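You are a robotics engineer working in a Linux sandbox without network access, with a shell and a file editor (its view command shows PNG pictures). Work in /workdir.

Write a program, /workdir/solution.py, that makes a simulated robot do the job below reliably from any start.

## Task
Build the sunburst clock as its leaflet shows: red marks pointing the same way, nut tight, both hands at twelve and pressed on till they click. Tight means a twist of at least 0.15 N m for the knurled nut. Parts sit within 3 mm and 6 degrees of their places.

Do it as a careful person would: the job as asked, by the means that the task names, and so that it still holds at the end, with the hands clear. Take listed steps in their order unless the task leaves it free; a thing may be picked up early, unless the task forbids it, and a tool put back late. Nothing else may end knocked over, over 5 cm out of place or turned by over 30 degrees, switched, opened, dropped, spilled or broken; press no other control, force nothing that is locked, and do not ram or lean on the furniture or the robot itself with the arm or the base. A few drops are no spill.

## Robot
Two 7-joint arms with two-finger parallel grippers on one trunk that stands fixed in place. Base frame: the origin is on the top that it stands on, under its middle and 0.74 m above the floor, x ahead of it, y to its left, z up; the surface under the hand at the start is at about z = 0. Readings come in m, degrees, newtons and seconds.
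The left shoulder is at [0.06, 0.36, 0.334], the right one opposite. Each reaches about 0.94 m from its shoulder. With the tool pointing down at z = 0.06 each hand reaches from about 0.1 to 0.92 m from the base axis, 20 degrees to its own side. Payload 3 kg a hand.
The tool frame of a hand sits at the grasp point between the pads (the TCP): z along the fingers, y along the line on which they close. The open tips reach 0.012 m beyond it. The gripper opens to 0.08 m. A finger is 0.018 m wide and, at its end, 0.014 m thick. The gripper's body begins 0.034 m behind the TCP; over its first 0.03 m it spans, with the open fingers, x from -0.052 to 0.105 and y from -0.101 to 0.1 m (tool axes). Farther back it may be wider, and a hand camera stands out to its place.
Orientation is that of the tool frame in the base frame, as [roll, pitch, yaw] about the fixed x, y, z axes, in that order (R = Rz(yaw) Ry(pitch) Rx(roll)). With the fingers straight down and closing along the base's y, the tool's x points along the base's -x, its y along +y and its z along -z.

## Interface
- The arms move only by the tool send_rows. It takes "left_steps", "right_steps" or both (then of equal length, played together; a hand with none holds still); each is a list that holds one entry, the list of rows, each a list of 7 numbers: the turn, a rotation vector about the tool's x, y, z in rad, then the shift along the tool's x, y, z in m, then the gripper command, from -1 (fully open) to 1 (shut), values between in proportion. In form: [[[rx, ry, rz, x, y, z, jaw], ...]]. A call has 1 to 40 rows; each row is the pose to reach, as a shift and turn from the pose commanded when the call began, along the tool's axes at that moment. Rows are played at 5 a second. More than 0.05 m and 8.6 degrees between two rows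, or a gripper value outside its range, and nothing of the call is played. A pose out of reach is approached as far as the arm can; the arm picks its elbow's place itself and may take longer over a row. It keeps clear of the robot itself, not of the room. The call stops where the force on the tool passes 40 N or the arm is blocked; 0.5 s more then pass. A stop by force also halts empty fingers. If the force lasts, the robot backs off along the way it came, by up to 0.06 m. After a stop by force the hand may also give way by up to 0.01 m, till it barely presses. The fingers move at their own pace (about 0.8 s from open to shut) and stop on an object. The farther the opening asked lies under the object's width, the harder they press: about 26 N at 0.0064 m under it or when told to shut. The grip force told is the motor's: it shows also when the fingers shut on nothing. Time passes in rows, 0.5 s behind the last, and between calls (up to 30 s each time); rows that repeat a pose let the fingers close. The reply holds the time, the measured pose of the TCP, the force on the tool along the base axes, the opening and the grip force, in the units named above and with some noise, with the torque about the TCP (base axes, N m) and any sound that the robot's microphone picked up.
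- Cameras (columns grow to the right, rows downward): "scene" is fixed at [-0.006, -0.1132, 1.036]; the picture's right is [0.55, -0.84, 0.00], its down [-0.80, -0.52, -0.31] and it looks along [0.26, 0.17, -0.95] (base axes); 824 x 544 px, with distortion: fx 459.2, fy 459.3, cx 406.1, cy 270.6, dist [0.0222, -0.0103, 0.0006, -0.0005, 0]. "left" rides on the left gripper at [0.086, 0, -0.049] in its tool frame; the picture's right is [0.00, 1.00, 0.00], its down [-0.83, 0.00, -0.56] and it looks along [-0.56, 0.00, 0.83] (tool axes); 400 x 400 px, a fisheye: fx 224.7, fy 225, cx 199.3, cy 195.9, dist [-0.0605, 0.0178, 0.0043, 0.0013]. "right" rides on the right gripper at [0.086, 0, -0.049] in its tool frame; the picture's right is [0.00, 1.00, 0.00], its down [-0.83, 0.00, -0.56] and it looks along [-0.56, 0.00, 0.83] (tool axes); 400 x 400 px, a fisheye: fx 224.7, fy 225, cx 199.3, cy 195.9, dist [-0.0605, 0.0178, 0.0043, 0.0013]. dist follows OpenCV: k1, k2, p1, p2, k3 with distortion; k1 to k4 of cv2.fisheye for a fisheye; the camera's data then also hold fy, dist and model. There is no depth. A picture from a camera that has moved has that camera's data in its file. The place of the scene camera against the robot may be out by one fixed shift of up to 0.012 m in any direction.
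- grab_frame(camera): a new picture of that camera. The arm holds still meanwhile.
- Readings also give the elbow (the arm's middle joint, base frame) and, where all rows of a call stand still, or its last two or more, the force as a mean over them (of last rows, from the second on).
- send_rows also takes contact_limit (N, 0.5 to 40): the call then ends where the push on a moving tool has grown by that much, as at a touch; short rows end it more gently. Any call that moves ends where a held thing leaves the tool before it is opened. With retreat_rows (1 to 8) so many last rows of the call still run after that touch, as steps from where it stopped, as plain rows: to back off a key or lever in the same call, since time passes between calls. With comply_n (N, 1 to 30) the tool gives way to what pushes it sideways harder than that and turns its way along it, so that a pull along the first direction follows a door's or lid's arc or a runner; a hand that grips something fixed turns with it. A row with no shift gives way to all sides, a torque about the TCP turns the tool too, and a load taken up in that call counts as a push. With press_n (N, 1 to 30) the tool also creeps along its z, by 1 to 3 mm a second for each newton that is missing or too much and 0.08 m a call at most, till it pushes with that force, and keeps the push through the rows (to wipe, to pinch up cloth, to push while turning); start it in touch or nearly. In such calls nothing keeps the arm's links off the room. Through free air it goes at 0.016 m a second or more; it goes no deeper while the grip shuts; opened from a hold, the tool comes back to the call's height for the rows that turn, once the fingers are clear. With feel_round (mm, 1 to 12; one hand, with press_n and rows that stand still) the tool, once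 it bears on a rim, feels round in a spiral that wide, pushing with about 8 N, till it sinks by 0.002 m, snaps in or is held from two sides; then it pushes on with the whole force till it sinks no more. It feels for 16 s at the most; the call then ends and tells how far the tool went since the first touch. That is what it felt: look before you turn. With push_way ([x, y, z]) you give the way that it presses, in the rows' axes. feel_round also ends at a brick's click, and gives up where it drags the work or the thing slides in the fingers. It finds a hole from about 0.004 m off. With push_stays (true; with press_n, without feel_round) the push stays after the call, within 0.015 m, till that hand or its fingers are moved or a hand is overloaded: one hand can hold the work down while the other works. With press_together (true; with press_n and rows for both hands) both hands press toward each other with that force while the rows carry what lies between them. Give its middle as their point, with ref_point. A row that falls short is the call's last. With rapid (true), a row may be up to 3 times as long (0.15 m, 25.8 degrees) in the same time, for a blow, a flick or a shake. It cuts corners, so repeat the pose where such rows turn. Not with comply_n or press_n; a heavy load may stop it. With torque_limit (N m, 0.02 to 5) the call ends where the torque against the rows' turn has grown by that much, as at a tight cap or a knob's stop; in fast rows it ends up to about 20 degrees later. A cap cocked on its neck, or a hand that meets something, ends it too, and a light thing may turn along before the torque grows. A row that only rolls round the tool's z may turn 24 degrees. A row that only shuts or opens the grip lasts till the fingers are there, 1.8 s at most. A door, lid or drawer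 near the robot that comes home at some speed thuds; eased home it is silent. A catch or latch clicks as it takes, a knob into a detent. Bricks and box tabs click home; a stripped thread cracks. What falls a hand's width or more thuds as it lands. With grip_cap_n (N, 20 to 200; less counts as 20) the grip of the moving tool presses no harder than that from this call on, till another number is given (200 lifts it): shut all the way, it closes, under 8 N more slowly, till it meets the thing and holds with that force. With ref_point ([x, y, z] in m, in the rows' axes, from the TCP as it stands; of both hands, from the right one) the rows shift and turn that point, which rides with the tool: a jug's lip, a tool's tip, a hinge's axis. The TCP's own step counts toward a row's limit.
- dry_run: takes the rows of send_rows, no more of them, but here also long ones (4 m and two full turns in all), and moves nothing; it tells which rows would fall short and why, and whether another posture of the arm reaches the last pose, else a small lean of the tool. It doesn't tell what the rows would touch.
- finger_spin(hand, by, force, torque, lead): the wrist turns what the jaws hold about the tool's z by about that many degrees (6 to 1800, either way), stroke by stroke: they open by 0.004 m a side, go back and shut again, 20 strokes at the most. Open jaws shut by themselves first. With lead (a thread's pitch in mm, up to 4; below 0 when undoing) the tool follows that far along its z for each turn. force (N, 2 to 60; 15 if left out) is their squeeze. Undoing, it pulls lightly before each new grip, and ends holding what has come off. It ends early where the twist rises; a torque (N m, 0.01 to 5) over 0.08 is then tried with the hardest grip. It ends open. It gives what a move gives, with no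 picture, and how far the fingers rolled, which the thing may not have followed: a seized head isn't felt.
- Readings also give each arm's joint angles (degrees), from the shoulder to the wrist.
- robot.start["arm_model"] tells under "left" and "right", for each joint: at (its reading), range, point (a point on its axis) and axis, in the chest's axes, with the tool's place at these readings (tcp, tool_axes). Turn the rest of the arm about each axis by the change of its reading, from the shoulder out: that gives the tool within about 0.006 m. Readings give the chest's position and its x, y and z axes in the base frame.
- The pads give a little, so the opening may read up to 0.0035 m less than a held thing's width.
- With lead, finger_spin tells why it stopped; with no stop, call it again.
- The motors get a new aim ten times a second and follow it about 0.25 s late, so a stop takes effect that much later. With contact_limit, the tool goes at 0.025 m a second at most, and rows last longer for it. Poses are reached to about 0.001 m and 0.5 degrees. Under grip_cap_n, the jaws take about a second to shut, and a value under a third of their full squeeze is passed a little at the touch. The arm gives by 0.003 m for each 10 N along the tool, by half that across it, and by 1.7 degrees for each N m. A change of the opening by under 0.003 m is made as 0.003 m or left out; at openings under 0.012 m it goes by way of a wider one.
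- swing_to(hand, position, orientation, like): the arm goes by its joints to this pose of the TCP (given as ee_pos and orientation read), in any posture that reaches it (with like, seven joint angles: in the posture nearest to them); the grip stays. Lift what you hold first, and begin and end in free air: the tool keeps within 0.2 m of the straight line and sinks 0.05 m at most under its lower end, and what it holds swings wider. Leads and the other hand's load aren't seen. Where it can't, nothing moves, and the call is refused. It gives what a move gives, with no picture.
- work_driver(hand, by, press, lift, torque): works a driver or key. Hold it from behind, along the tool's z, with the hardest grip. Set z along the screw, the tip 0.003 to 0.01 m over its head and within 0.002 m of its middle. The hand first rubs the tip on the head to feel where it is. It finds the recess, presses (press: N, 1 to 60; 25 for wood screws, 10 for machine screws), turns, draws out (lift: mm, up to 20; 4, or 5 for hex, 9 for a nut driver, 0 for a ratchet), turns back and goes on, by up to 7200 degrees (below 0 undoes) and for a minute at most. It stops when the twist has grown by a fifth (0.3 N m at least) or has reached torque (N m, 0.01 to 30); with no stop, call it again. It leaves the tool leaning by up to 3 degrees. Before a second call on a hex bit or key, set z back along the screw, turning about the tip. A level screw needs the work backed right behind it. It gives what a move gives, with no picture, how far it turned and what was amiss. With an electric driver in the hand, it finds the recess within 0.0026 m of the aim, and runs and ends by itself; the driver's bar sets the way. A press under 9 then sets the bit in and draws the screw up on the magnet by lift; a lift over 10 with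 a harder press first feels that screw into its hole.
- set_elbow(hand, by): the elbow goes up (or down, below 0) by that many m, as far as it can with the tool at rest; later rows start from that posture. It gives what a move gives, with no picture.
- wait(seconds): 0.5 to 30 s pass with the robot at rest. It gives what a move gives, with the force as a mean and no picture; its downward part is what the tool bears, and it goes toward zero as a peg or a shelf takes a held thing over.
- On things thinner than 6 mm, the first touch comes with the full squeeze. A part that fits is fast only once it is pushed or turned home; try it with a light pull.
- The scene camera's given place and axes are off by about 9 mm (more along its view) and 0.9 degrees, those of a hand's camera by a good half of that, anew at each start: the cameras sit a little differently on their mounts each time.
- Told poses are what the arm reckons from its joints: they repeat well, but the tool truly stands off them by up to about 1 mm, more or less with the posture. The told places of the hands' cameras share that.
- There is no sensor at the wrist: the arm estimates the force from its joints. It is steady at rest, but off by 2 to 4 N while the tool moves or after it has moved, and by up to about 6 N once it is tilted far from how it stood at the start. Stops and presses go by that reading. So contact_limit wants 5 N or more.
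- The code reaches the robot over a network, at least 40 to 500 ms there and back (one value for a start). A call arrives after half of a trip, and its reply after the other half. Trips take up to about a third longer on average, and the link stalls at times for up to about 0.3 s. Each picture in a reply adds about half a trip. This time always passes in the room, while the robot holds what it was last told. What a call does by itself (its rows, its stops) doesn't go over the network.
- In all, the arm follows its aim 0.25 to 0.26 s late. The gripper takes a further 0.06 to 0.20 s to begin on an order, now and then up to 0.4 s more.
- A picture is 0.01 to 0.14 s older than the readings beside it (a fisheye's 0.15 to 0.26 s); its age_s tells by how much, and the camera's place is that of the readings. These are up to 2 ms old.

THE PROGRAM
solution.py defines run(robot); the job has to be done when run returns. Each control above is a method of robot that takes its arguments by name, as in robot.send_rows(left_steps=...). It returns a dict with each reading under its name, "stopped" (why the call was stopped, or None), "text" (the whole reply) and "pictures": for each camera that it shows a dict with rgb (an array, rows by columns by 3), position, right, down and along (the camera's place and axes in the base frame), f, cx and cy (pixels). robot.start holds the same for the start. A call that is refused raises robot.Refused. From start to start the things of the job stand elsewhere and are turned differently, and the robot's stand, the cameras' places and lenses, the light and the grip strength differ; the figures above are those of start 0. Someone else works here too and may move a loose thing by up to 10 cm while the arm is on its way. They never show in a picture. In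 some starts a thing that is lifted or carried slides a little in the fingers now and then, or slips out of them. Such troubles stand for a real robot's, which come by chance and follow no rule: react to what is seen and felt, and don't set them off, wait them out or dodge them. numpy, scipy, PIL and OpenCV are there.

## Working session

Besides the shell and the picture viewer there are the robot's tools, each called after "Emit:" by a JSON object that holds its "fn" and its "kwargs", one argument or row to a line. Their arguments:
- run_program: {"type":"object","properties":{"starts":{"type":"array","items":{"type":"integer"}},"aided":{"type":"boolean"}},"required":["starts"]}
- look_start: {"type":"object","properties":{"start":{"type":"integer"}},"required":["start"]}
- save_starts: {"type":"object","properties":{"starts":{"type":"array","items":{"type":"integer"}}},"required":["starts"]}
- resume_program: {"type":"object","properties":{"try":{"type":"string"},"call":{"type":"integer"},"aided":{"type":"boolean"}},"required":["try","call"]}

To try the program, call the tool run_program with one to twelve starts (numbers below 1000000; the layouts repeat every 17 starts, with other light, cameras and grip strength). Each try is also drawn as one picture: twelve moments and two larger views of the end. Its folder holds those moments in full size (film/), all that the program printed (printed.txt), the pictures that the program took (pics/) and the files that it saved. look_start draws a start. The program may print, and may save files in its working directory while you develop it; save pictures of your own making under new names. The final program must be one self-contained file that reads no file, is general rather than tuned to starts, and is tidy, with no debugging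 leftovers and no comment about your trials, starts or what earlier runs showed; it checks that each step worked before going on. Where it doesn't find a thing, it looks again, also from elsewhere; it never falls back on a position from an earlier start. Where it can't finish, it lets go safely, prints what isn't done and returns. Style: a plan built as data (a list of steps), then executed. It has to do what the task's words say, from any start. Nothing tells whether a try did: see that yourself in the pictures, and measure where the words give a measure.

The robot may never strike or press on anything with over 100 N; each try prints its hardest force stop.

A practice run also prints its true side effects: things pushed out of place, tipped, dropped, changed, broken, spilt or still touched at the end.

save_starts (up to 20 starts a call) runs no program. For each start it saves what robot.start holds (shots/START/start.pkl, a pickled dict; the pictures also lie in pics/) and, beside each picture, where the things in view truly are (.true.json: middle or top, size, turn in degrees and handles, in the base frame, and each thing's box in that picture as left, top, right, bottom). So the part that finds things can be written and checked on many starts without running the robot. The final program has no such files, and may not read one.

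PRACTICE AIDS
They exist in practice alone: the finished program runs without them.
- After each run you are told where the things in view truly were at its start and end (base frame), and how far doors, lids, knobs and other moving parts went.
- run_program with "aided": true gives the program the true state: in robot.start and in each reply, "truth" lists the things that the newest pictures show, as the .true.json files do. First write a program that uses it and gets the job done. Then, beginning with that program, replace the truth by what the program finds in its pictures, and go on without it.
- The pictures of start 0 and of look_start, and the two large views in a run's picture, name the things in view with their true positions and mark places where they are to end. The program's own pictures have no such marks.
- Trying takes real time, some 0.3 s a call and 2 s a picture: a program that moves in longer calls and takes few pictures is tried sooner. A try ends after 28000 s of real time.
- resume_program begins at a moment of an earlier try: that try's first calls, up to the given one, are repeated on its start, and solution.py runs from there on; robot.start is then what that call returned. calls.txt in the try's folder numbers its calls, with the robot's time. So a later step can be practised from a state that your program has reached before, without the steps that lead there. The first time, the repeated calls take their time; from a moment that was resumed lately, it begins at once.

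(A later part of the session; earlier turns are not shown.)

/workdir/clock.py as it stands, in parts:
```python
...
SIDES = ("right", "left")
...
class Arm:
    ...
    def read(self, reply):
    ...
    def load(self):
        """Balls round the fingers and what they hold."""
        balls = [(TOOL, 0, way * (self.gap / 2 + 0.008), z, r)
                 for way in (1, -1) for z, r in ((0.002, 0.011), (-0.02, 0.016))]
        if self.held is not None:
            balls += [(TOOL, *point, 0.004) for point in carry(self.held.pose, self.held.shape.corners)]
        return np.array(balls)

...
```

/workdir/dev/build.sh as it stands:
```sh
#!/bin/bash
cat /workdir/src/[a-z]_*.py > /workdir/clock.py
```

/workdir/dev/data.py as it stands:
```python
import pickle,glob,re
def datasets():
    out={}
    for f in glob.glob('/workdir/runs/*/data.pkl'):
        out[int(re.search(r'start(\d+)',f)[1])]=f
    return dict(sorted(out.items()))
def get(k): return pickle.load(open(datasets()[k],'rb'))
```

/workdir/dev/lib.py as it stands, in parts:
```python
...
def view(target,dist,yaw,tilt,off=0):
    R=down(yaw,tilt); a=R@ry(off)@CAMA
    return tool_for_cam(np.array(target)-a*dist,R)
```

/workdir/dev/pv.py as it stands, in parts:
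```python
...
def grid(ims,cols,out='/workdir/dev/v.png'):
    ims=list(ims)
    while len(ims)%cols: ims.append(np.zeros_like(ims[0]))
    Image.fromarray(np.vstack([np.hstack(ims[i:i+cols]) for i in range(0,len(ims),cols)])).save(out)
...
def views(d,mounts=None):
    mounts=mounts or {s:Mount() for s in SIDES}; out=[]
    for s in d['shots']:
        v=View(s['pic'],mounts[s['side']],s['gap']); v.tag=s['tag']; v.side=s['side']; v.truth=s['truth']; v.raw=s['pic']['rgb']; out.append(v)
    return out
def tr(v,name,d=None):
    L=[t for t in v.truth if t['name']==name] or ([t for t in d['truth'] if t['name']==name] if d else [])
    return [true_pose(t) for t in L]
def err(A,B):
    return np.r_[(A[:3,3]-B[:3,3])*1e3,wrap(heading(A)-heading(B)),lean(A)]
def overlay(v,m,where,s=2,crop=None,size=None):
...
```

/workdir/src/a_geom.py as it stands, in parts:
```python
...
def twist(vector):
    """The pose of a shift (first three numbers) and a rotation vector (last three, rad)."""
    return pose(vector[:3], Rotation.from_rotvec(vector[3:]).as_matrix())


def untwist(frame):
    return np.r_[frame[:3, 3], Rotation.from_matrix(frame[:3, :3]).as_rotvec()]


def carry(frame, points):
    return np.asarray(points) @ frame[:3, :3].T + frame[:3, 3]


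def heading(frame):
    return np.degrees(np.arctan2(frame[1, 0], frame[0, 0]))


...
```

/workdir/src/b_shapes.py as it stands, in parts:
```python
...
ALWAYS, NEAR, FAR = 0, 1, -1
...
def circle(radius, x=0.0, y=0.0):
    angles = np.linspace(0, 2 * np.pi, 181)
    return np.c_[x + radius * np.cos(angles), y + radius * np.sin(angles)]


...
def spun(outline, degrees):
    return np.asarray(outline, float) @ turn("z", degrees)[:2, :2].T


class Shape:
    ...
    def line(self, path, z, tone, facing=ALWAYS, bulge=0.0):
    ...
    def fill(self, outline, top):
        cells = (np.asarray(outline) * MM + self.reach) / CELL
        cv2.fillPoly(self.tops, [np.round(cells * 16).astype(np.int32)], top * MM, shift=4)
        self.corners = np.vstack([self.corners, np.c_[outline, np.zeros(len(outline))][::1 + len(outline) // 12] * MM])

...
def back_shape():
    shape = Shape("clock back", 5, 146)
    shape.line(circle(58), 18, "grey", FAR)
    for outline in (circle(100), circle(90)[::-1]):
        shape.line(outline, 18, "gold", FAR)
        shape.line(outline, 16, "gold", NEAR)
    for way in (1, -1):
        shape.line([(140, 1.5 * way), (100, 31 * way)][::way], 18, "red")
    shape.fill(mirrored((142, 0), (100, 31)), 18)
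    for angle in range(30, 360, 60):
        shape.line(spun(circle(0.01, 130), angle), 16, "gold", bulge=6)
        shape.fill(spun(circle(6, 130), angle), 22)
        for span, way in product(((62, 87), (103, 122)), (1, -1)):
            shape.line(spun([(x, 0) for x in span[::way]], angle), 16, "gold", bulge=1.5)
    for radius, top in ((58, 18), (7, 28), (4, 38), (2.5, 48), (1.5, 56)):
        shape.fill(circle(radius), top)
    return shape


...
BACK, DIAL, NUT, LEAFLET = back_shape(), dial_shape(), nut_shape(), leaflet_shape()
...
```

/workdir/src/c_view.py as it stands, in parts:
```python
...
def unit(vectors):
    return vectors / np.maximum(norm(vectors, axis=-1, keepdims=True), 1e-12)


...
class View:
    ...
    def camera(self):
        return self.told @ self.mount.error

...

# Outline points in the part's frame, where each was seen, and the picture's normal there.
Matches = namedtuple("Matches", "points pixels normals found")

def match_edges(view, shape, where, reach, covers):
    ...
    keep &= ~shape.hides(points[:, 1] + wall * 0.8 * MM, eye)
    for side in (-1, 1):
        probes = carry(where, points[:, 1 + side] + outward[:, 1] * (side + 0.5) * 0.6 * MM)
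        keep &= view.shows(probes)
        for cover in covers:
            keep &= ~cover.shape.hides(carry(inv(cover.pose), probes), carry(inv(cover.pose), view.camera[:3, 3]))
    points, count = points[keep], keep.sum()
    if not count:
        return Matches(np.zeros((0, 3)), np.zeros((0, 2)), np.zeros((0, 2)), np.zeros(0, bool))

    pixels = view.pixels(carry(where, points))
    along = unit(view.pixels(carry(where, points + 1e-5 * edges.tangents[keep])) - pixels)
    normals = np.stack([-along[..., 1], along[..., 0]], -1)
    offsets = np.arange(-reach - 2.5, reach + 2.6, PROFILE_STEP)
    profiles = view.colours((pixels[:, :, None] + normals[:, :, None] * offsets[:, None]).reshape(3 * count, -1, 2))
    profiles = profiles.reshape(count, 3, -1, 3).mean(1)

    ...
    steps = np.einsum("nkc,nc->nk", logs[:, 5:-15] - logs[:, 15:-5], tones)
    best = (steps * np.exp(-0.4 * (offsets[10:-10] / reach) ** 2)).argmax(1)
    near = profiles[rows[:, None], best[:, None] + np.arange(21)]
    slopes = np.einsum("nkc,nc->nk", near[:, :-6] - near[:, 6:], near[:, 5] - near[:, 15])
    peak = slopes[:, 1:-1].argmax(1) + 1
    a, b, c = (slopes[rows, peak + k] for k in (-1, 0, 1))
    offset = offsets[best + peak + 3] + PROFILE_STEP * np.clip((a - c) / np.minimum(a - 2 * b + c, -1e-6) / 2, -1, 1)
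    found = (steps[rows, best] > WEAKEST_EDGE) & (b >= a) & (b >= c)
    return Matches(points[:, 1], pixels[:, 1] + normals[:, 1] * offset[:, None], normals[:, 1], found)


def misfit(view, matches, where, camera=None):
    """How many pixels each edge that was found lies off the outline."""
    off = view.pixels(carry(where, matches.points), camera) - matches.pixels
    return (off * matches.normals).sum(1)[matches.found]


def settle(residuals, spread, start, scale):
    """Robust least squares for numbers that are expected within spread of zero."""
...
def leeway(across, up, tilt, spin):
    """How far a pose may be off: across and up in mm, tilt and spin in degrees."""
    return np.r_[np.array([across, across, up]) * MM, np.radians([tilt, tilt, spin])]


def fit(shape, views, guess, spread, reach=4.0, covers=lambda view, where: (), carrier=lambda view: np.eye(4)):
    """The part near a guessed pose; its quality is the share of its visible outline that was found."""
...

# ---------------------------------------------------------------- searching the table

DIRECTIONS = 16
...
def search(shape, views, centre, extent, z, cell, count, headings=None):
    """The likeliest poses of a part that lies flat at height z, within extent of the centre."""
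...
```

View /workdir/dev/v.png

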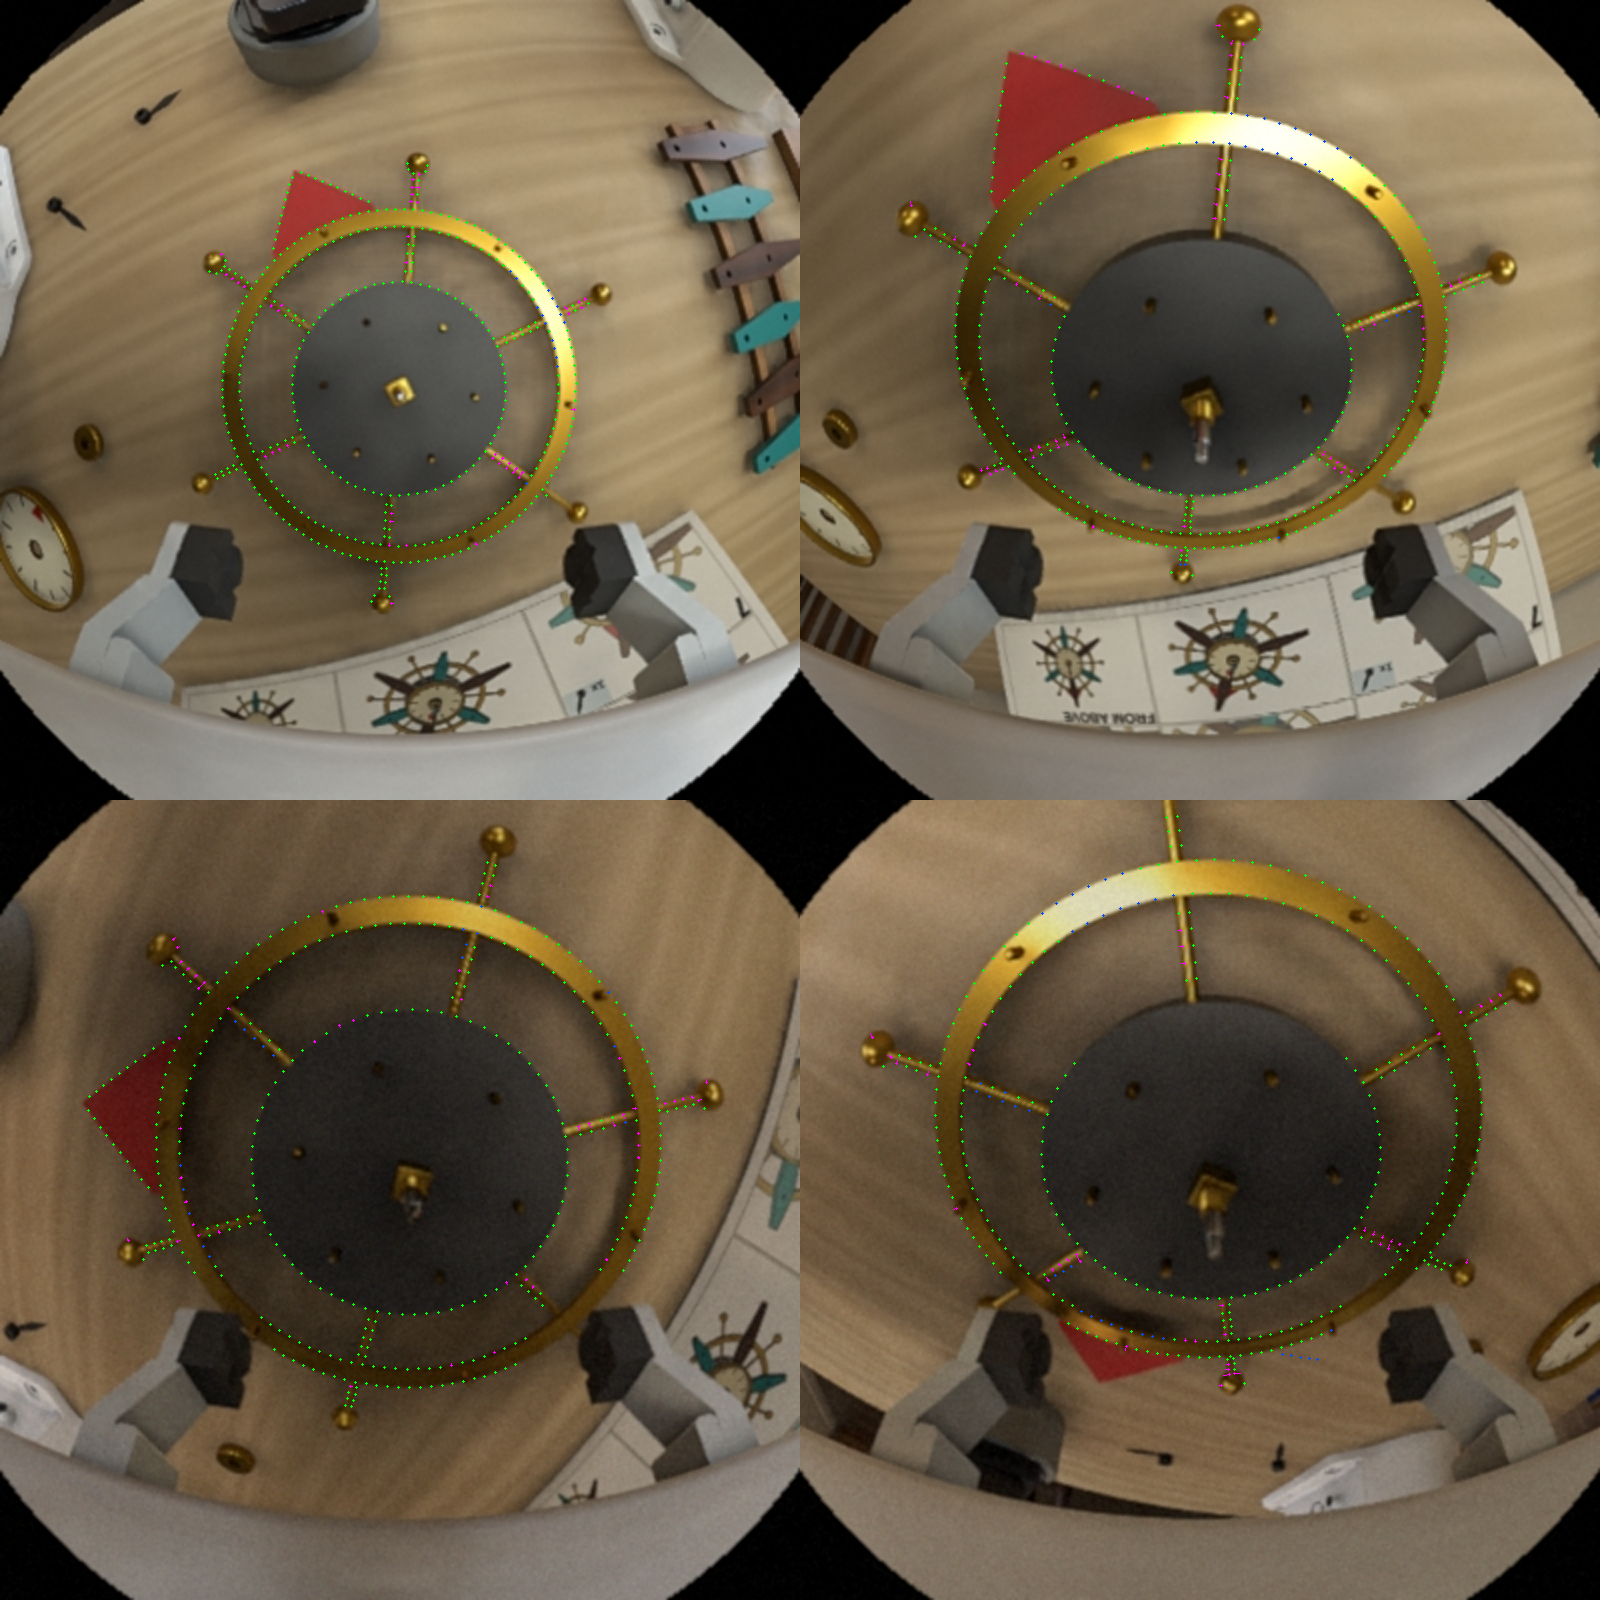

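```bash
cd /workdir; python - <<'E'
import re
s=open('src/c_view.py').read()
s=s.replace('''# Outline points in the part's frame, where each was seen, and the picture's normal there.
Matches = namedtuple("Matches", "points pixels normals found")''','''# Pieces of the outline, their points in the part's frame, where each was seen, and its normal there.
Matches = namedtuple("Matches", "pieces points pixels normals found")''')
s=s.replace("return Matches(np.zeros((0, 3)),","return Matches(np.zeros(0, int), np.zeros((0, 3)),")
s=s.replace("return Matches(points[:, 1], pixels","return Matches(np.flatnonzero(keep), points[:, 1], pixels")
s=s.replace('''# ---------------------------------------------------------------- searching the table
''','''def calibrate(views, backs):
    """The mount's error and the back's pose that explain all views, and how many pixels the worst is off."""
    mount = views[0].mount
    first, x = backs[0].pose, np.zeros(12)
    matches = [back.matches[0] for back in backs]

    def misfits(change):
        where = first @ twist(change[6:])
        return [misfit(view, m, where, view.told @ mount.error @ twist(change[:6])) for view, m in zip(views, matches)]

    for scale in (8.0, 2.0, 0.5, 0.4):
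        x = settle(lambda change: np.concatenate(misfits(change)),
                   np.r_[leeway(8, 8, 1, 1), leeway(20, 20, 1.5, 3)], x, scale)
    return mount.error @ twist(x[:6]), first @ twist(x[6:]), max(np.median(abs(off)) for off in misfits(x))


# ---------------------------------------------------------------- searching the table
''')
open('src/c_view.py','w').write(s)
s=open('src/b_shapes.py').read()
s=s.replace("        shape.fill(spun(circle(6, 130), angle), 22)\n","        shape.fill(spun(circle(6, 130), angle), 10)\n")
open('src/b_shapes.py','w').write(s)
E
dev/build.sh
cat > dev/t2.py <<'E'
from pv import *
import pickle
out={}; H=0; G=0; names='rd ro ri zo zi sp_r sp_z b_r b_z b_R t_w t_z t_k zd'.split()
E=BACK.edges; P=E.points[:,1]; rad=norm(P[:,:2],axis=1); radial=unit(P*[1,1,0]); N=np.cross(E.tangents[:,1],[0,0,1]); Z=np.array([0,0,1.])
def basis(m,eye):
    i=m.pieces; o=unit(np.cross(E.tangents[i,1],eye-P[i])); tone=E.tone[i]; b=E.bulge[i]; f=E.facing[i]
    ring=(tone=='gold')&(b==0); outer=ring&(rad[i]>.095); inner=ring&~outer; sp=(b>0)&(b<.003); ba=b>.003; red=tone=='red'
    L=[(tone=='grey',radial[i]),(outer,radial[i]),(inner,radial[i]),(outer&(f==1),Z),(inner&(f==1),Z),(sp,o),(sp,Z),(ba,o),(ba,Z),(ba,radial[i]),(red,N[i]),(red,Z),(red,N[i]*(P[i,:1]-.12)/.02),(tone=='grey',Z)]
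    return [k[:,None]*d for k,d in L]
for k in datasets():
    d=get(k); V=views(d)
    for side in SIDES:
        vs=[v for v in V if v.side==side and v.tag.startswith('cal')]
        Ts=[tr(v,'clock back',d)[0] for v in vs]
        same=[norm(T[:3,3]-Ts[-1][:3,3])<.002 for T in Ts]; vs=[v for v,s in zip(vs,same) if s]; T=Ts[-1]
        if len(vs)<3: print(k,side,'few',same); continue
        bs=[fit(BACK,[v],search(BACK,[v],T[:2,3],.02,0,.003,1,(heading(T)-5,heading(T)+5))[0],leeway(6,8,1,3),8) for v in vs]
        X,B,w=calibrate(vs,bs); m=vs[0].mount; m.error=X; m.calibrated=True
        bs=[fit(BACK,[v],B,leeway(1,1,.3,.3),2) for v in vs]
        X,B,w=calibrate(vs,bs); m.error=X
        out[k,side]=X,B
        dv=np.array([err(fit(BACK,[v],B,leeway(2,2,.01,.5),2).pose,B)[:4] for v in vs])
        print(k,side,len(vs),untwist(X)[:3]*1e3,np.degrees(untwist(X)[3:]),err(B,T),round(w,2),'spread',abs(dv).max(0))
        def res(x,g=None):
            o=[]
            for v,b in zip(vs,bs):
                mm=b.matches[0]
                if g is not None: mm=mm._replace(points=mm.points+1e-5*basis(mm,carry(inv(B),v.camera[:3,3]))[g])
                o.append(misfit(v,mm,B@twist(x[6:]),v.camera@twist(x[:6])))
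            return np.concatenate(o)
        z=np.zeros(12); r=res(z); J=np.stack([(res(z+1e-5*e)-r)/1e-5 for e in np.eye(12)]+[(res(z,g)-r)/1e-5 for g in range(len(names))],1)
        W=J.T/(.5**2+r**2); h=W@J; g=W@r; K=h[12:,:12]@inv(h[:12,:12]+np.eye(12)*1e3)
        H=H+h[12:,12:]-K@h[:12,12:]; G=G+g[12:]-K@g[:12]
print(dict(zip(names,np.round(-np.linalg.solve(H,G)*1e3,2).tolist())))
pickle.dump(out,open('dev/cals.pkl','wb'))
E
python dev/t2.py
```

```text
0 right 4 [-1.45  1.02  1.56] [-0.1   0.28  0.05] [-0.76 -0.63 -0.38 -0.51  0.15] 0.4 spread [0.02 0.04 0.16 0.04]
0 left 4 [-3.45  6.63  1.72] [ 0.42 -0.32  0.18] [ 0.27 -0.51  0.37 -0.26  0.15] 0.35 spread [0.11 0.05 0.37 0.11]
2 right 4 [  4.43   1.22 -11.53] [-0.28  0.39 -0.35] [ 1.09  0.85 -0.19  0.79  0.22] 0.36 spread [0.18 0.14 0.23 0.11]
2 left 4 [ 0.45  0.76 -4.63] [-0.1   0.32 -0.44] [-0.45  1.07 -0.73  0.41  0.18] 0.36 spread [0.16 0.1  0.62 0.09]
3 right 4 [ 7.84 -3.88 -8.19] [-0.27  0.3  -0.5 ] [-0.7   0.61 -1.16  0.72  0.04] 0.33 spread [0.13 0.06 0.2  0.16]
3 left 4 [3.71 0.65 0.23] [ 0.42 -0.23  0.36] [ 0.29 -0.22 -0.95  0.29  0.04] 0.38 spread [0.13 0.1  0.43 0.12]
4 right 4 [-1.96 -1.9   7.99] [-0.09 -0.26 -0.76] [ 0.83 -1.61  1.01 -0.06  0.12] 0.37 spread [0.17 0.12 0.34 0.14]
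4 left 4 [  5.87   2.04 -13.81] [-0.32  0.29 -0.56] [ 0.31 -0.08 -0.42  0.11  0.1 ] 0.36 spread [0.05 0.09 0.53 0.16]
5 right 4 [-4.52  1.45 10.7 ] [ 0.17  0.05 -0.23] [-1.19 -0.16  0.11 -0.09  0.22] 0.39 spread [0.18 0.11 0.38 0.1 ]
5 left 4 [-1.35  0.66 -8.75] [-0.05  0.13  0.62] [-0.16 -0.16  0.28 -0.6   0.1 ] 0.38 spread [0.23 0.09 0.71 0.16]
7 right 4 [-3.92 -4.86 -3.39] [-0.03  0.83 -0.24] [-0.71  0.91 -0.48  0.02  0.25] 0.39 spread [0.14 0.1  0.28 0.1 ]
7 left 4 [-5.36 -5.89 -6.22] [-0.35  0.41  0.11] [-1.02 -0.22 -1.32  0.37  0.24] 0.43 spread [0.15 0.15 0.66 0.07]
8 right 4 [ 1.03  6.23 -3.33] [ 0.57  0.35 -0.52] [ 0.39  1.   -0.54  0.29  0.13] 0.47 spread [0.12 0.07 0.43 0.29]
8 left 4 [4.93 1.48 7.37] [ 0.14  0.43 -0.25] [-0.39  0.02 -0.24  0.49  0.15] 0.37 spread [0.15 0.17 0.34 0.03]
11 right 4 [ 0.99 -0.12 -5.69] [ 0.43 -0.33 -0.65] [ 0.01 -1.22 -0.19  0.73  0.15] 0.41 spread [0.15 0.07 0.29 0.13]
11 left 4 [ 0.21 -0.37 -5.03] [-0.26  0.51  0.79] [ 0.68 -0.37  0.05 -0.46  0.18] 0.38 spread [0.07 0.1  0.45 0.15]
12 right 4 [ 4.85  2.6  -5.19] [0.12 0.51 0.38] [ 0.6  -0.16  0.67  0.76  0.02] 0.35 spread [0.05 0.05 0.54 0.05]
12 left 4 [-3.17 -2.38 -8.74] [-0.08  0.01 -0.43] [ 0.24  0.71 -0.05  0.77  0.05] 0.4 spread [0.11 0.06 0.54 0.1 ]
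13 right 4 [-4.2   3.52  0.1 ] [-0.05  0.28 -0.46] [-0.04 -0.66  0.45 -0.04  0.17] 0.45 spread [0.34 0.21 0.36 0.18]
13 left 4 [-2.9   3.18 -8.19] [0.11 0.18 0.42] [ 0.16  0.12  0.28 -0.49  0.17] 0.34 spread [0.1  0.08 0.42 0.09]
14 right 3 [-1.18 -2.8  -1.64] [ 0.26  0.79 -0.65] [ 0.22 -0.47 -2.02  0.84  0.18] 0.45 spread [0.08 0.1  0.1  0.16]
14 left 4 [ 0.57  6.   -2.23] [ 0.57  0.22 -0.05] [ 0.17 -0.17  0.46  0.66  0.24] 0.38 spread [0.09 0.07 0.16 0.04]
15 right 4 [-0.02 -1.13 -4.46] [-0.21 -0.27 -0.17] [-0.08 -0.88 -0.86 -0.35  0.14] 0.38 spread [0.12 0.11 0.55 0.1 ]
15 left 4 [-2.63  2.69 10.58] [ 0.69 -0.05  0.01] [ 0.27  0.62 -0.08 -0.44  0.2 ] 0.39 spread [0.09 0.06 0.42 0.04]
{'rd': 0.16, 'ro': 0.28, 'ri': 0.55, 'zo': -1.24, 'zi': -0.86, 'sp_r': 0.1, 'sp_z': -1.31, 'b_r': 0.48, 'b_z': -1.63, 'b_R': 1.77, 't_w': 0.23, 't_z': -0.46, 't_k': -0.03, 'zd': -0.09}
```

```bash
cd /workdir; python - <<'E'
s=open('src/b_shapes.py').read()
s=s.replace('shape.line(outline, 16, "gold", NEAR)','shape.line(outline, 15, "gold", NEAR)')
s=s.replace('circle(0.01, 130), angle), 16, "gold", bulge=6)','circle(0.01, 132), angle), 14.5, "gold", bulge=6.5)').replace('circle(6, 130), angle), 10','circle(6.5, 132), angle), 10')
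s=s.replace('angle), 16, "gold", bulge=1.5)','angle), 14.5, "gold", bulge=1.6)').replace('(circle(100), circle(90)[::-1])','(circle(100.2), circle(90.4)[::-1])').replace('circle(58), 18, "grey"','circle(58.1), 18, "grey"')
s=s.replace('[(140, 1.5 * way), (100, 31 * way)][::way], 18','[(140, 1.8 * way), (100, 31.3 * way)][::way], 17.5')
open('src/b_shapes.py','w').write(s)
E
dev/build.sh; python dev/t2.py
```

```text
0 right 4 [-1.21  1.05  1.01] [-0.1   0.22  0.02] [-0.74 -0.65 -0.06 -0.47  0.06] 0.28 spread [0.04 0.08 0.13 0.05]
0 left 4 [-3.33  6.23  1.34] [ 0.33 -0.35  0.17] [ 0.32 -0.49  0.53 -0.28  0.05] 0.28 spread [0.07 0.06 0.24 0.09]
2 right 4 [  4.53   0.76 -12.  ] [-0.39  0.36 -0.2 ] [ 1.12  0.79 -0.02  0.63  0.21] 0.24 spread [0.13 0.15 0.04 0.13]
2 left 4 [ 0.3   0.63 -5.1 ] [-0.13  0.34 -0.32] [-0.46  1.02 -0.45  0.31  0.23] 0.26 spread [0.1  0.11 0.36 0.07]
3 right 4 [ 8.15 -3.79 -8.83] [-0.24  0.23 -0.41] [-0.75  0.56 -0.8   0.66  0.09] 0.26 spread [0.12 0.11 0.14 0.13]
3 left 4 [ 3.91  0.36 -0.09] [ 0.36 -0.28  0.37] [ 0.28 -0.23 -0.81  0.24  0.05] 0.26 spread [0.09 0.09 0.12 0.11]
4 right 4 [-1.9  -2.43  7.63] [-0.21 -0.29 -0.61] [ 0.85 -1.68  1.2  -0.2   0.11] 0.26 spread [0.17 0.13 0.15 0.08]
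4 left 4 [  6.09   1.95 -14.31] [-0.35  0.24 -0.5 ] [ 0.36 -0.11 -0.16 -0.    0.03] 0.24 spread [0.08 0.1  0.24 0.12]
5 right 4 [-4.3   1.24 10.29] [ 0.13 -0.01 -0.3 ] [-1.18 -0.17  0.33 -0.06  0.14] 0.28 spread [0.15 0.08 0.1  0.12]
5 left 4 [-1.52  0.08 -8.9 ] [-0.16  0.16  0.8 ] [-0.18 -0.19  0.22 -0.76  0.14] 0.25 spread [0.2  0.08 0.38 0.11]
7 right 4 [-3.48 -5.33 -3.82] [-0.11  0.7  -0.28] [-0.78  0.82 -0.31  0.08  0.18] 0.28 spread [0.13 0.08 0.13 0.09]
7 left 4 [-5.52 -6.48 -7.01] [-0.51  0.47  0.05] [-0.91 -0.08 -0.75  0.4   0.2 ] 0.23 spread [0.23 0.14 0.43 0.08]
8 right 4 [ 1.23  5.82 -3.7 ] [ 0.49  0.29 -0.39] [ 0.36  0.97 -0.45  0.15  0.08] 0.31 spread [0.08 0.09 0.32 0.15]
8 left 4 [5.11 0.8  7.06] [-0.02  0.39 -0.22] [-0.37  0.06 -0.12  0.44  0.1 ] 0.27 spread [0.15 0.13 0.16 0.02]
11 right 4 [ 1.08 -0.53 -6.  ] [ 0.35 -0.36 -0.41] [-0.   -1.25 -0.08  0.49  0.21] 0.24 spread [0.09 0.08 0.17 0.1 ]
11 left 4 [ 0.05 -1.08 -5.32] [-0.41  0.55  0.73] [ 0.65 -0.36  0.13 -0.38  0.17] 0.28 spread [0.09 0.08 0.21 0.12]
12 right 4 [ 5.1   2.03 -5.54] [-0.    0.43  0.47] [ 0.63 -0.25  0.73  0.66  0.01] 0.24 spread [0.05 0.07 0.41 0.03]
12 left 4 [-3.21 -3.11 -9.02] [-0.23  0.02 -0.39] [0.21 0.74 0.02 0.72 0.03] 0.22 spread [0.09 0.12 0.28 0.07]
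13 right 4 [-4.15  2.74 -0.2 ] [-0.21  0.25 -0.42] [-0.07 -0.73  0.52 -0.08  0.18] 0.33 spread [0.38 0.13 0.14 0.08]
13 left 4 [-2.82  2.69 -8.44] [0.01 0.18 0.29] [ 0.17  0.15  0.24 -0.41  0.16] 0.28 spread [0.1  0.07 0.19 0.11]
14 right 3 [-0.87 -2.92 -2.43] [ 0.2   0.69 -0.53] [ 0.4  -0.73 -1.3   0.68  0.13] 0.21 spread [0.08 0.08 0.02 0.14]
14 left 4 [ 0.47  5.26 -2.39] [ 0.41  0.25 -0.09] [ 0.17 -0.14  0.39  0.69  0.18] 0.29 spread [0.07 0.07 0.15 0.02]
15 right 4 [-0.19 -1.48 -4.88] [-0.3  -0.22 -0.11] [-0.02 -0.89 -0.66 -0.42  0.21] 0.34 spread [0.11 0.1  0.35 0.08]
15 left 4 [-2.59  1.93 10.27] [ 0.5  -0.05 -0.08] [ 0.27  0.7   0.01 -0.41  0.12] 0.31 spread [0.05 0.11 0.21 0.1 ]
{'rd': 0.08, 'ro': 0.13, 'ri': 0.23, 'zo': -0.41, 'zi': -0.16, 'sp_r': 0.08, 'sp_z': -0.58, 'b_r': 0.17, 'b_z': -0.63, 'b_R': 0.48, 't_w': 0.04, 't_z': -0.04, 't_k': -0.02, 'zd': -0.09}
```

```bash
cd /workdir; python - <<'E'
s=open('src/b_shapes.py').read()
s=s.replace('shape.line(outline, 15, "gold", NEAR)','shape.line(outline, 14.4, "gold", NEAR)')
s=s.replace('circle(0.01, 132), angle), 14.5, "gold", bulge=6.5)','circle(0.01, 132.8), angle), 13.5, "gold", bulge=6.8)').replace('circle(6.5, 132), angle), 10','circle(6.8, 132.8), angle), 10')
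s=s.replace('angle), 14.5, "gold", bulge=1.6)','angle), 13.5, "gold", bulge=1.75)').replace('(circle(100.2), circle(90.4)[::-1])','(circle(100.4), circle(90.8)[::-1])').replace('circle(58.1), 18, "grey"','circle(58.2), 18, "grey"')
open('src/b_shapes.py','w').write(s)
E
dev/build.sh; python dev/t2.py | tail -8
```

```text
12 left 4 [-3.17 -3.52 -9.35] [-0.31  0.02 -0.43] [0.23 0.78 0.1  0.77 0.05] 0.23 spread [0.11 0.15 0.12 0.04]
13 right 4 [-4.09  2.42 -0.54] [-0.28  0.23 -0.42] [-0.08 -0.74  0.61 -0.09  0.14] 0.29 spread [0.35 0.12 0.15 0.09]
13 left 4 [-2.84  2.35 -8.75] [-0.05  0.19  0.2 ] [ 0.15  0.17  0.27 -0.34  0.16] 0.25 spread [0.09 0.09 0.12 0.06]
14 right 3 [-0.89 -2.94 -3.11] [ 0.18  0.68 -0.47] [ 0.6  -0.82 -0.85  0.6   0.1 ] 0.17 spread [0.04 0.06 0.03 0.1 ]
14 left 4 [ 0.38  4.79 -2.65] [ 0.31  0.28 -0.11] [ 0.15 -0.07  0.4   0.74  0.13] 0.28 spread [0.06 0.08 0.31 0.04]
15 right 4 [-0.24 -1.86 -5.28] [-0.39 -0.22 -0.02] [ 0.   -0.89 -0.47 -0.44  0.2 ] 0.33 spread [0.09 0.09 0.25 0.02]
15 left 4 [-2.64  1.64  9.94] [ 0.44 -0.03 -0.12] [ 0.22  0.72  0.11 -0.34  0.08] 0.31 spread [0.08 0.1  0.17 0.05]
{'rd': 0.01, 'ro': -0.0, 'ri': -0.03, 'zo': 0.08, 'zi': 0.27, 'sp_r': 0.03, 'sp_z': -0.07, 'b_r': -0.02, 'b_z': 0.08, 'b_R': -0.1, 't_w': 0.06, 't_z': -0.02, 't_k': -0.02, 'zd': -0.09}
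```

```bash
cd /workdir; sed -i 's/shape.line(outline, 14.4, "gold", NEAR)/shape.line(outline, 14.5, "gold", NEAR)/' src/b_shapes.py; dev/build.sh; cat >> dev/pv.py <<'E'
import pickle
def cviews(k):
    d=get(k); V=views(d); C=pickle.load(open('/workdir/dev/cals.pkl','rb'))
    for v in V: v.mount.error=C[k,v.side][0]; v.mount.calibrated=True
    return d,V
E
cat > dev/t3.py <<'E'
from pv import *
ims=[]
for k in datasets():
    d=get(k)
    for side in SIDES:
        vs=[v for v in views(d) if v.side==side and v.tag in('survey0',)]
        T=tr(vs[0],'clock leaflet',d)[0]; t0=time.time()
        c=search(LEAFLET,vs,(.52,-.1),(.14,.3),0,.004,6,(-16,16))
        F=[fit(LEAFLET,vs,g,leeway(10,6,1,3),8) for g in c]; f=max(F,key=lambda t:t.quality)
        print(k,side,err(c[0],T)[[0,1,3]],err(f.pose,T),[round(x.quality,2) for x in F],round(time.time()-t0,1))
        if side=='right': ims.append(overlay(vs[0],f.matches[0],f.pose,1))
grid(ims,4)
E
python dev/t3.py
```

```text
0 right [-1.56  1.37  1.1 ] [-3.25 -3.    4.38  0.2   1.07] [np.float64(1.0), np.float64(0.27), np.float64(0.6), np.float64(0.55), np.float64(0.62), np.float64(0.33)] 0.5
0 left [-5.56  1.37 -1.02] [-3.02  3.56  2.14  0.61  0.72] [np.float64(1.0), np.float64(0.65), np.float64(0.4), np.float64(0.58), np.float64(0.23), np.float64(0.61)] 0.5
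2 right [ -1.5  -10.     0.98] [ 2.48 -6.29 -6.39 -0.33  0.58] [np.float64(1.0), np.float64(0.57), np.float64(0.64), np.float64(0.36), np.float64(0.23), np.float64(0.24)] 0.5
2 left [-5.5  -2.   -1.14] [-1.13 -2.37 -1.96 -0.65  0.65] [np.float64(1.0), np.float64(0.77), np.float64(0.58), np.float64(0.32), np.float64(0.44), np.float64(0.49)] 0.5
3 right [  2.5  -12.     0.98] [  4.38 -10.32  -3.08  -0.13   0.68] [np.float64(1.0), np.float64(0.75), np.float64(0.58), np.float64(0.2), np.float64(0.23), np.float64(0.43)] 0.5
3 left [ 2.5  -8.    0.98] [ 2.13 -1.85  5.45  0.04  0.04] [np.float64(1.0), np.float64(0.62), np.float64(0.29), np.float64(0.42), np.float64(0.23), np.float64(0.3)] 0.5
4 right [ 0.5   4.   -1.14] [-2.39  3.43 12.55 -0.6   0.75] [np.float64(1.0), np.float64(0.57), np.float64(0.6), np.float64(0.58), np.float64(0.27), np.float64(0.28)] 0.5
4 left [ -3.5  -12.     0.98] [-0.38 -6.93 -7.53 -0.11  1.25] [np.float64(1.0), np.float64(0.68), np.float64(0.57), np.float64(0.38), np.float64(0.62), np.float64(0.23)] 0.5
5 right [ 4.49  4.32 -0.14] [-4.64  3.81 11.8   0.16  1.  ] [np.float64(1.0), np.float64(0.62), np.float64(0.61), np.float64(0.25), np.float64(0.41), np.float64(0.13)] 0.5
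5 left [-3.51  0.32 -0.14] [ 1.44 -1.6  -3.43 -0.02  0.09] [np.float64(1.0), np.float64(0.68), np.float64(0.57), np.float64(0.21), np.float64(0.28), np.float64(0.2)] 0.5
7 right [ 1.49 -1.68 -0.14] [ 4.73 -3.02  3.17  0.17  0.04] [np.float64(1.0), np.float64(0.64), np.float64(0.66), np.float64(0.43), np.float64(0.26), np.float64(0.53)] 0.5
7 left [ 1.49  2.32 -0.14] [ 5.24  1.81 -0.35  0.94  0.75] [np.float64(1.0), np.float64(0.58), np.float64(0.67), np.float64(0.66), np.float64(0.56), np.float64(0.45)] 0.5
8 right [-6.56 -1.37  0.86] [-1.51 -4.47  0.65  0.2   0.02] [np.float64(1.0), np.float64(0.57), np.float64(0.43), np.float64(0.82), np.float64(0.7), np.float64(0.3)] 0.5
8 left [ 1.44 -9.37  0.86] [-3.59 -8.    9.57  0.17  0.68] [np.float64(1.0), np.float64(0.49), np.float64(0.67), np.float64(0.58), np.float64(0.5), np.float64(0.52)] 0.5
11 right [5.5  3.   0.98] [ 4.11 -0.4   1.6   0.09  0.66] [np.float64(1.0), np.float64(0.58), np.float64(0.74), np.float64(0.67), np.float64(0.64), np.float64(0.51)] 0.5
11 left [-2.5  -5.   -1.14] [-0.78 -6.04  0.33  0.07  0.89] [np.float64(1.0), np.float64(0.66), np.float64(0.62), np.float64(0.46), np.float64(0.32), np.float64(0.53)] 0.5
12 right [  0.49 -10.32  -0.02] [ 3.01 -8.22  1.47  0.33  1.13] [np.float64(0.98), np.float64(0.62), np.float64(0.29), np.float64(0.38), np.float64(0.46), np.float64(0.22)] 0.5
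12 left [ 0.49  5.68 -0.02] [ 2.86  5.87  0.38 -0.27  0.24] [np.float64(1.0), np.float64(0.87), np.float64(0.9), np.float64(0.24), np.float64(0.41), np.float64(0.41)] 0.5
13 right [-5.51  2.32 -0.14] [-4.81  1.12  2.26  0.08  0.07] [np.float64(1.0), np.float64(0.68), np.float64(0.58), np.float64(0.49), np.float64(0.57), np.float64(0.38)] 0.5
13 left [-1.51 -1.68 -0.14] [ 0.25 -0.63 -4.04  0.44  0.75] [np.float64(1.0), np.float64(0.63), np.float64(0.57), np.float64(0.63), np.float64(0.61), np.float64(0.26)] 0.5
14 right [ 4.31 -5.9  -1.65] [ 4.53 -5.92  3.9  -0.45  0.48] [np.float64(1.0), np.float64(0.6), np.float64(0.49), np.float64(0.46), np.float64(0.42), np.float64(0.3)] 0.5
14 left [-3.69 10.1   0.47] [-3.02  4.93  5.81 -0.09  0.99] [np.float64(0.85), np.float64(0.78), np.float64(0.6), np.float64(0.51), np.float64(0.59), np.float64(0.58)] 0.5
15 right [1.5  3.   0.98] [ 0.7  -0.16 -0.61  0.2   0.41] [np.float64(1.0), np.float64(0.64), np.float64(0.58), np.float64(0.28), np.float64(0.51), np.float64(0.29)] 0.5
15 left [ 1.5   3.   -1.14] [-1.8   2.94 12.6  -0.25  0.67] [np.float64(1.0), np.float64(0.62), np.float64(0.66), np.float64(0.32), np.float64(0.54), np.float64(0.53)] 0.5
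```

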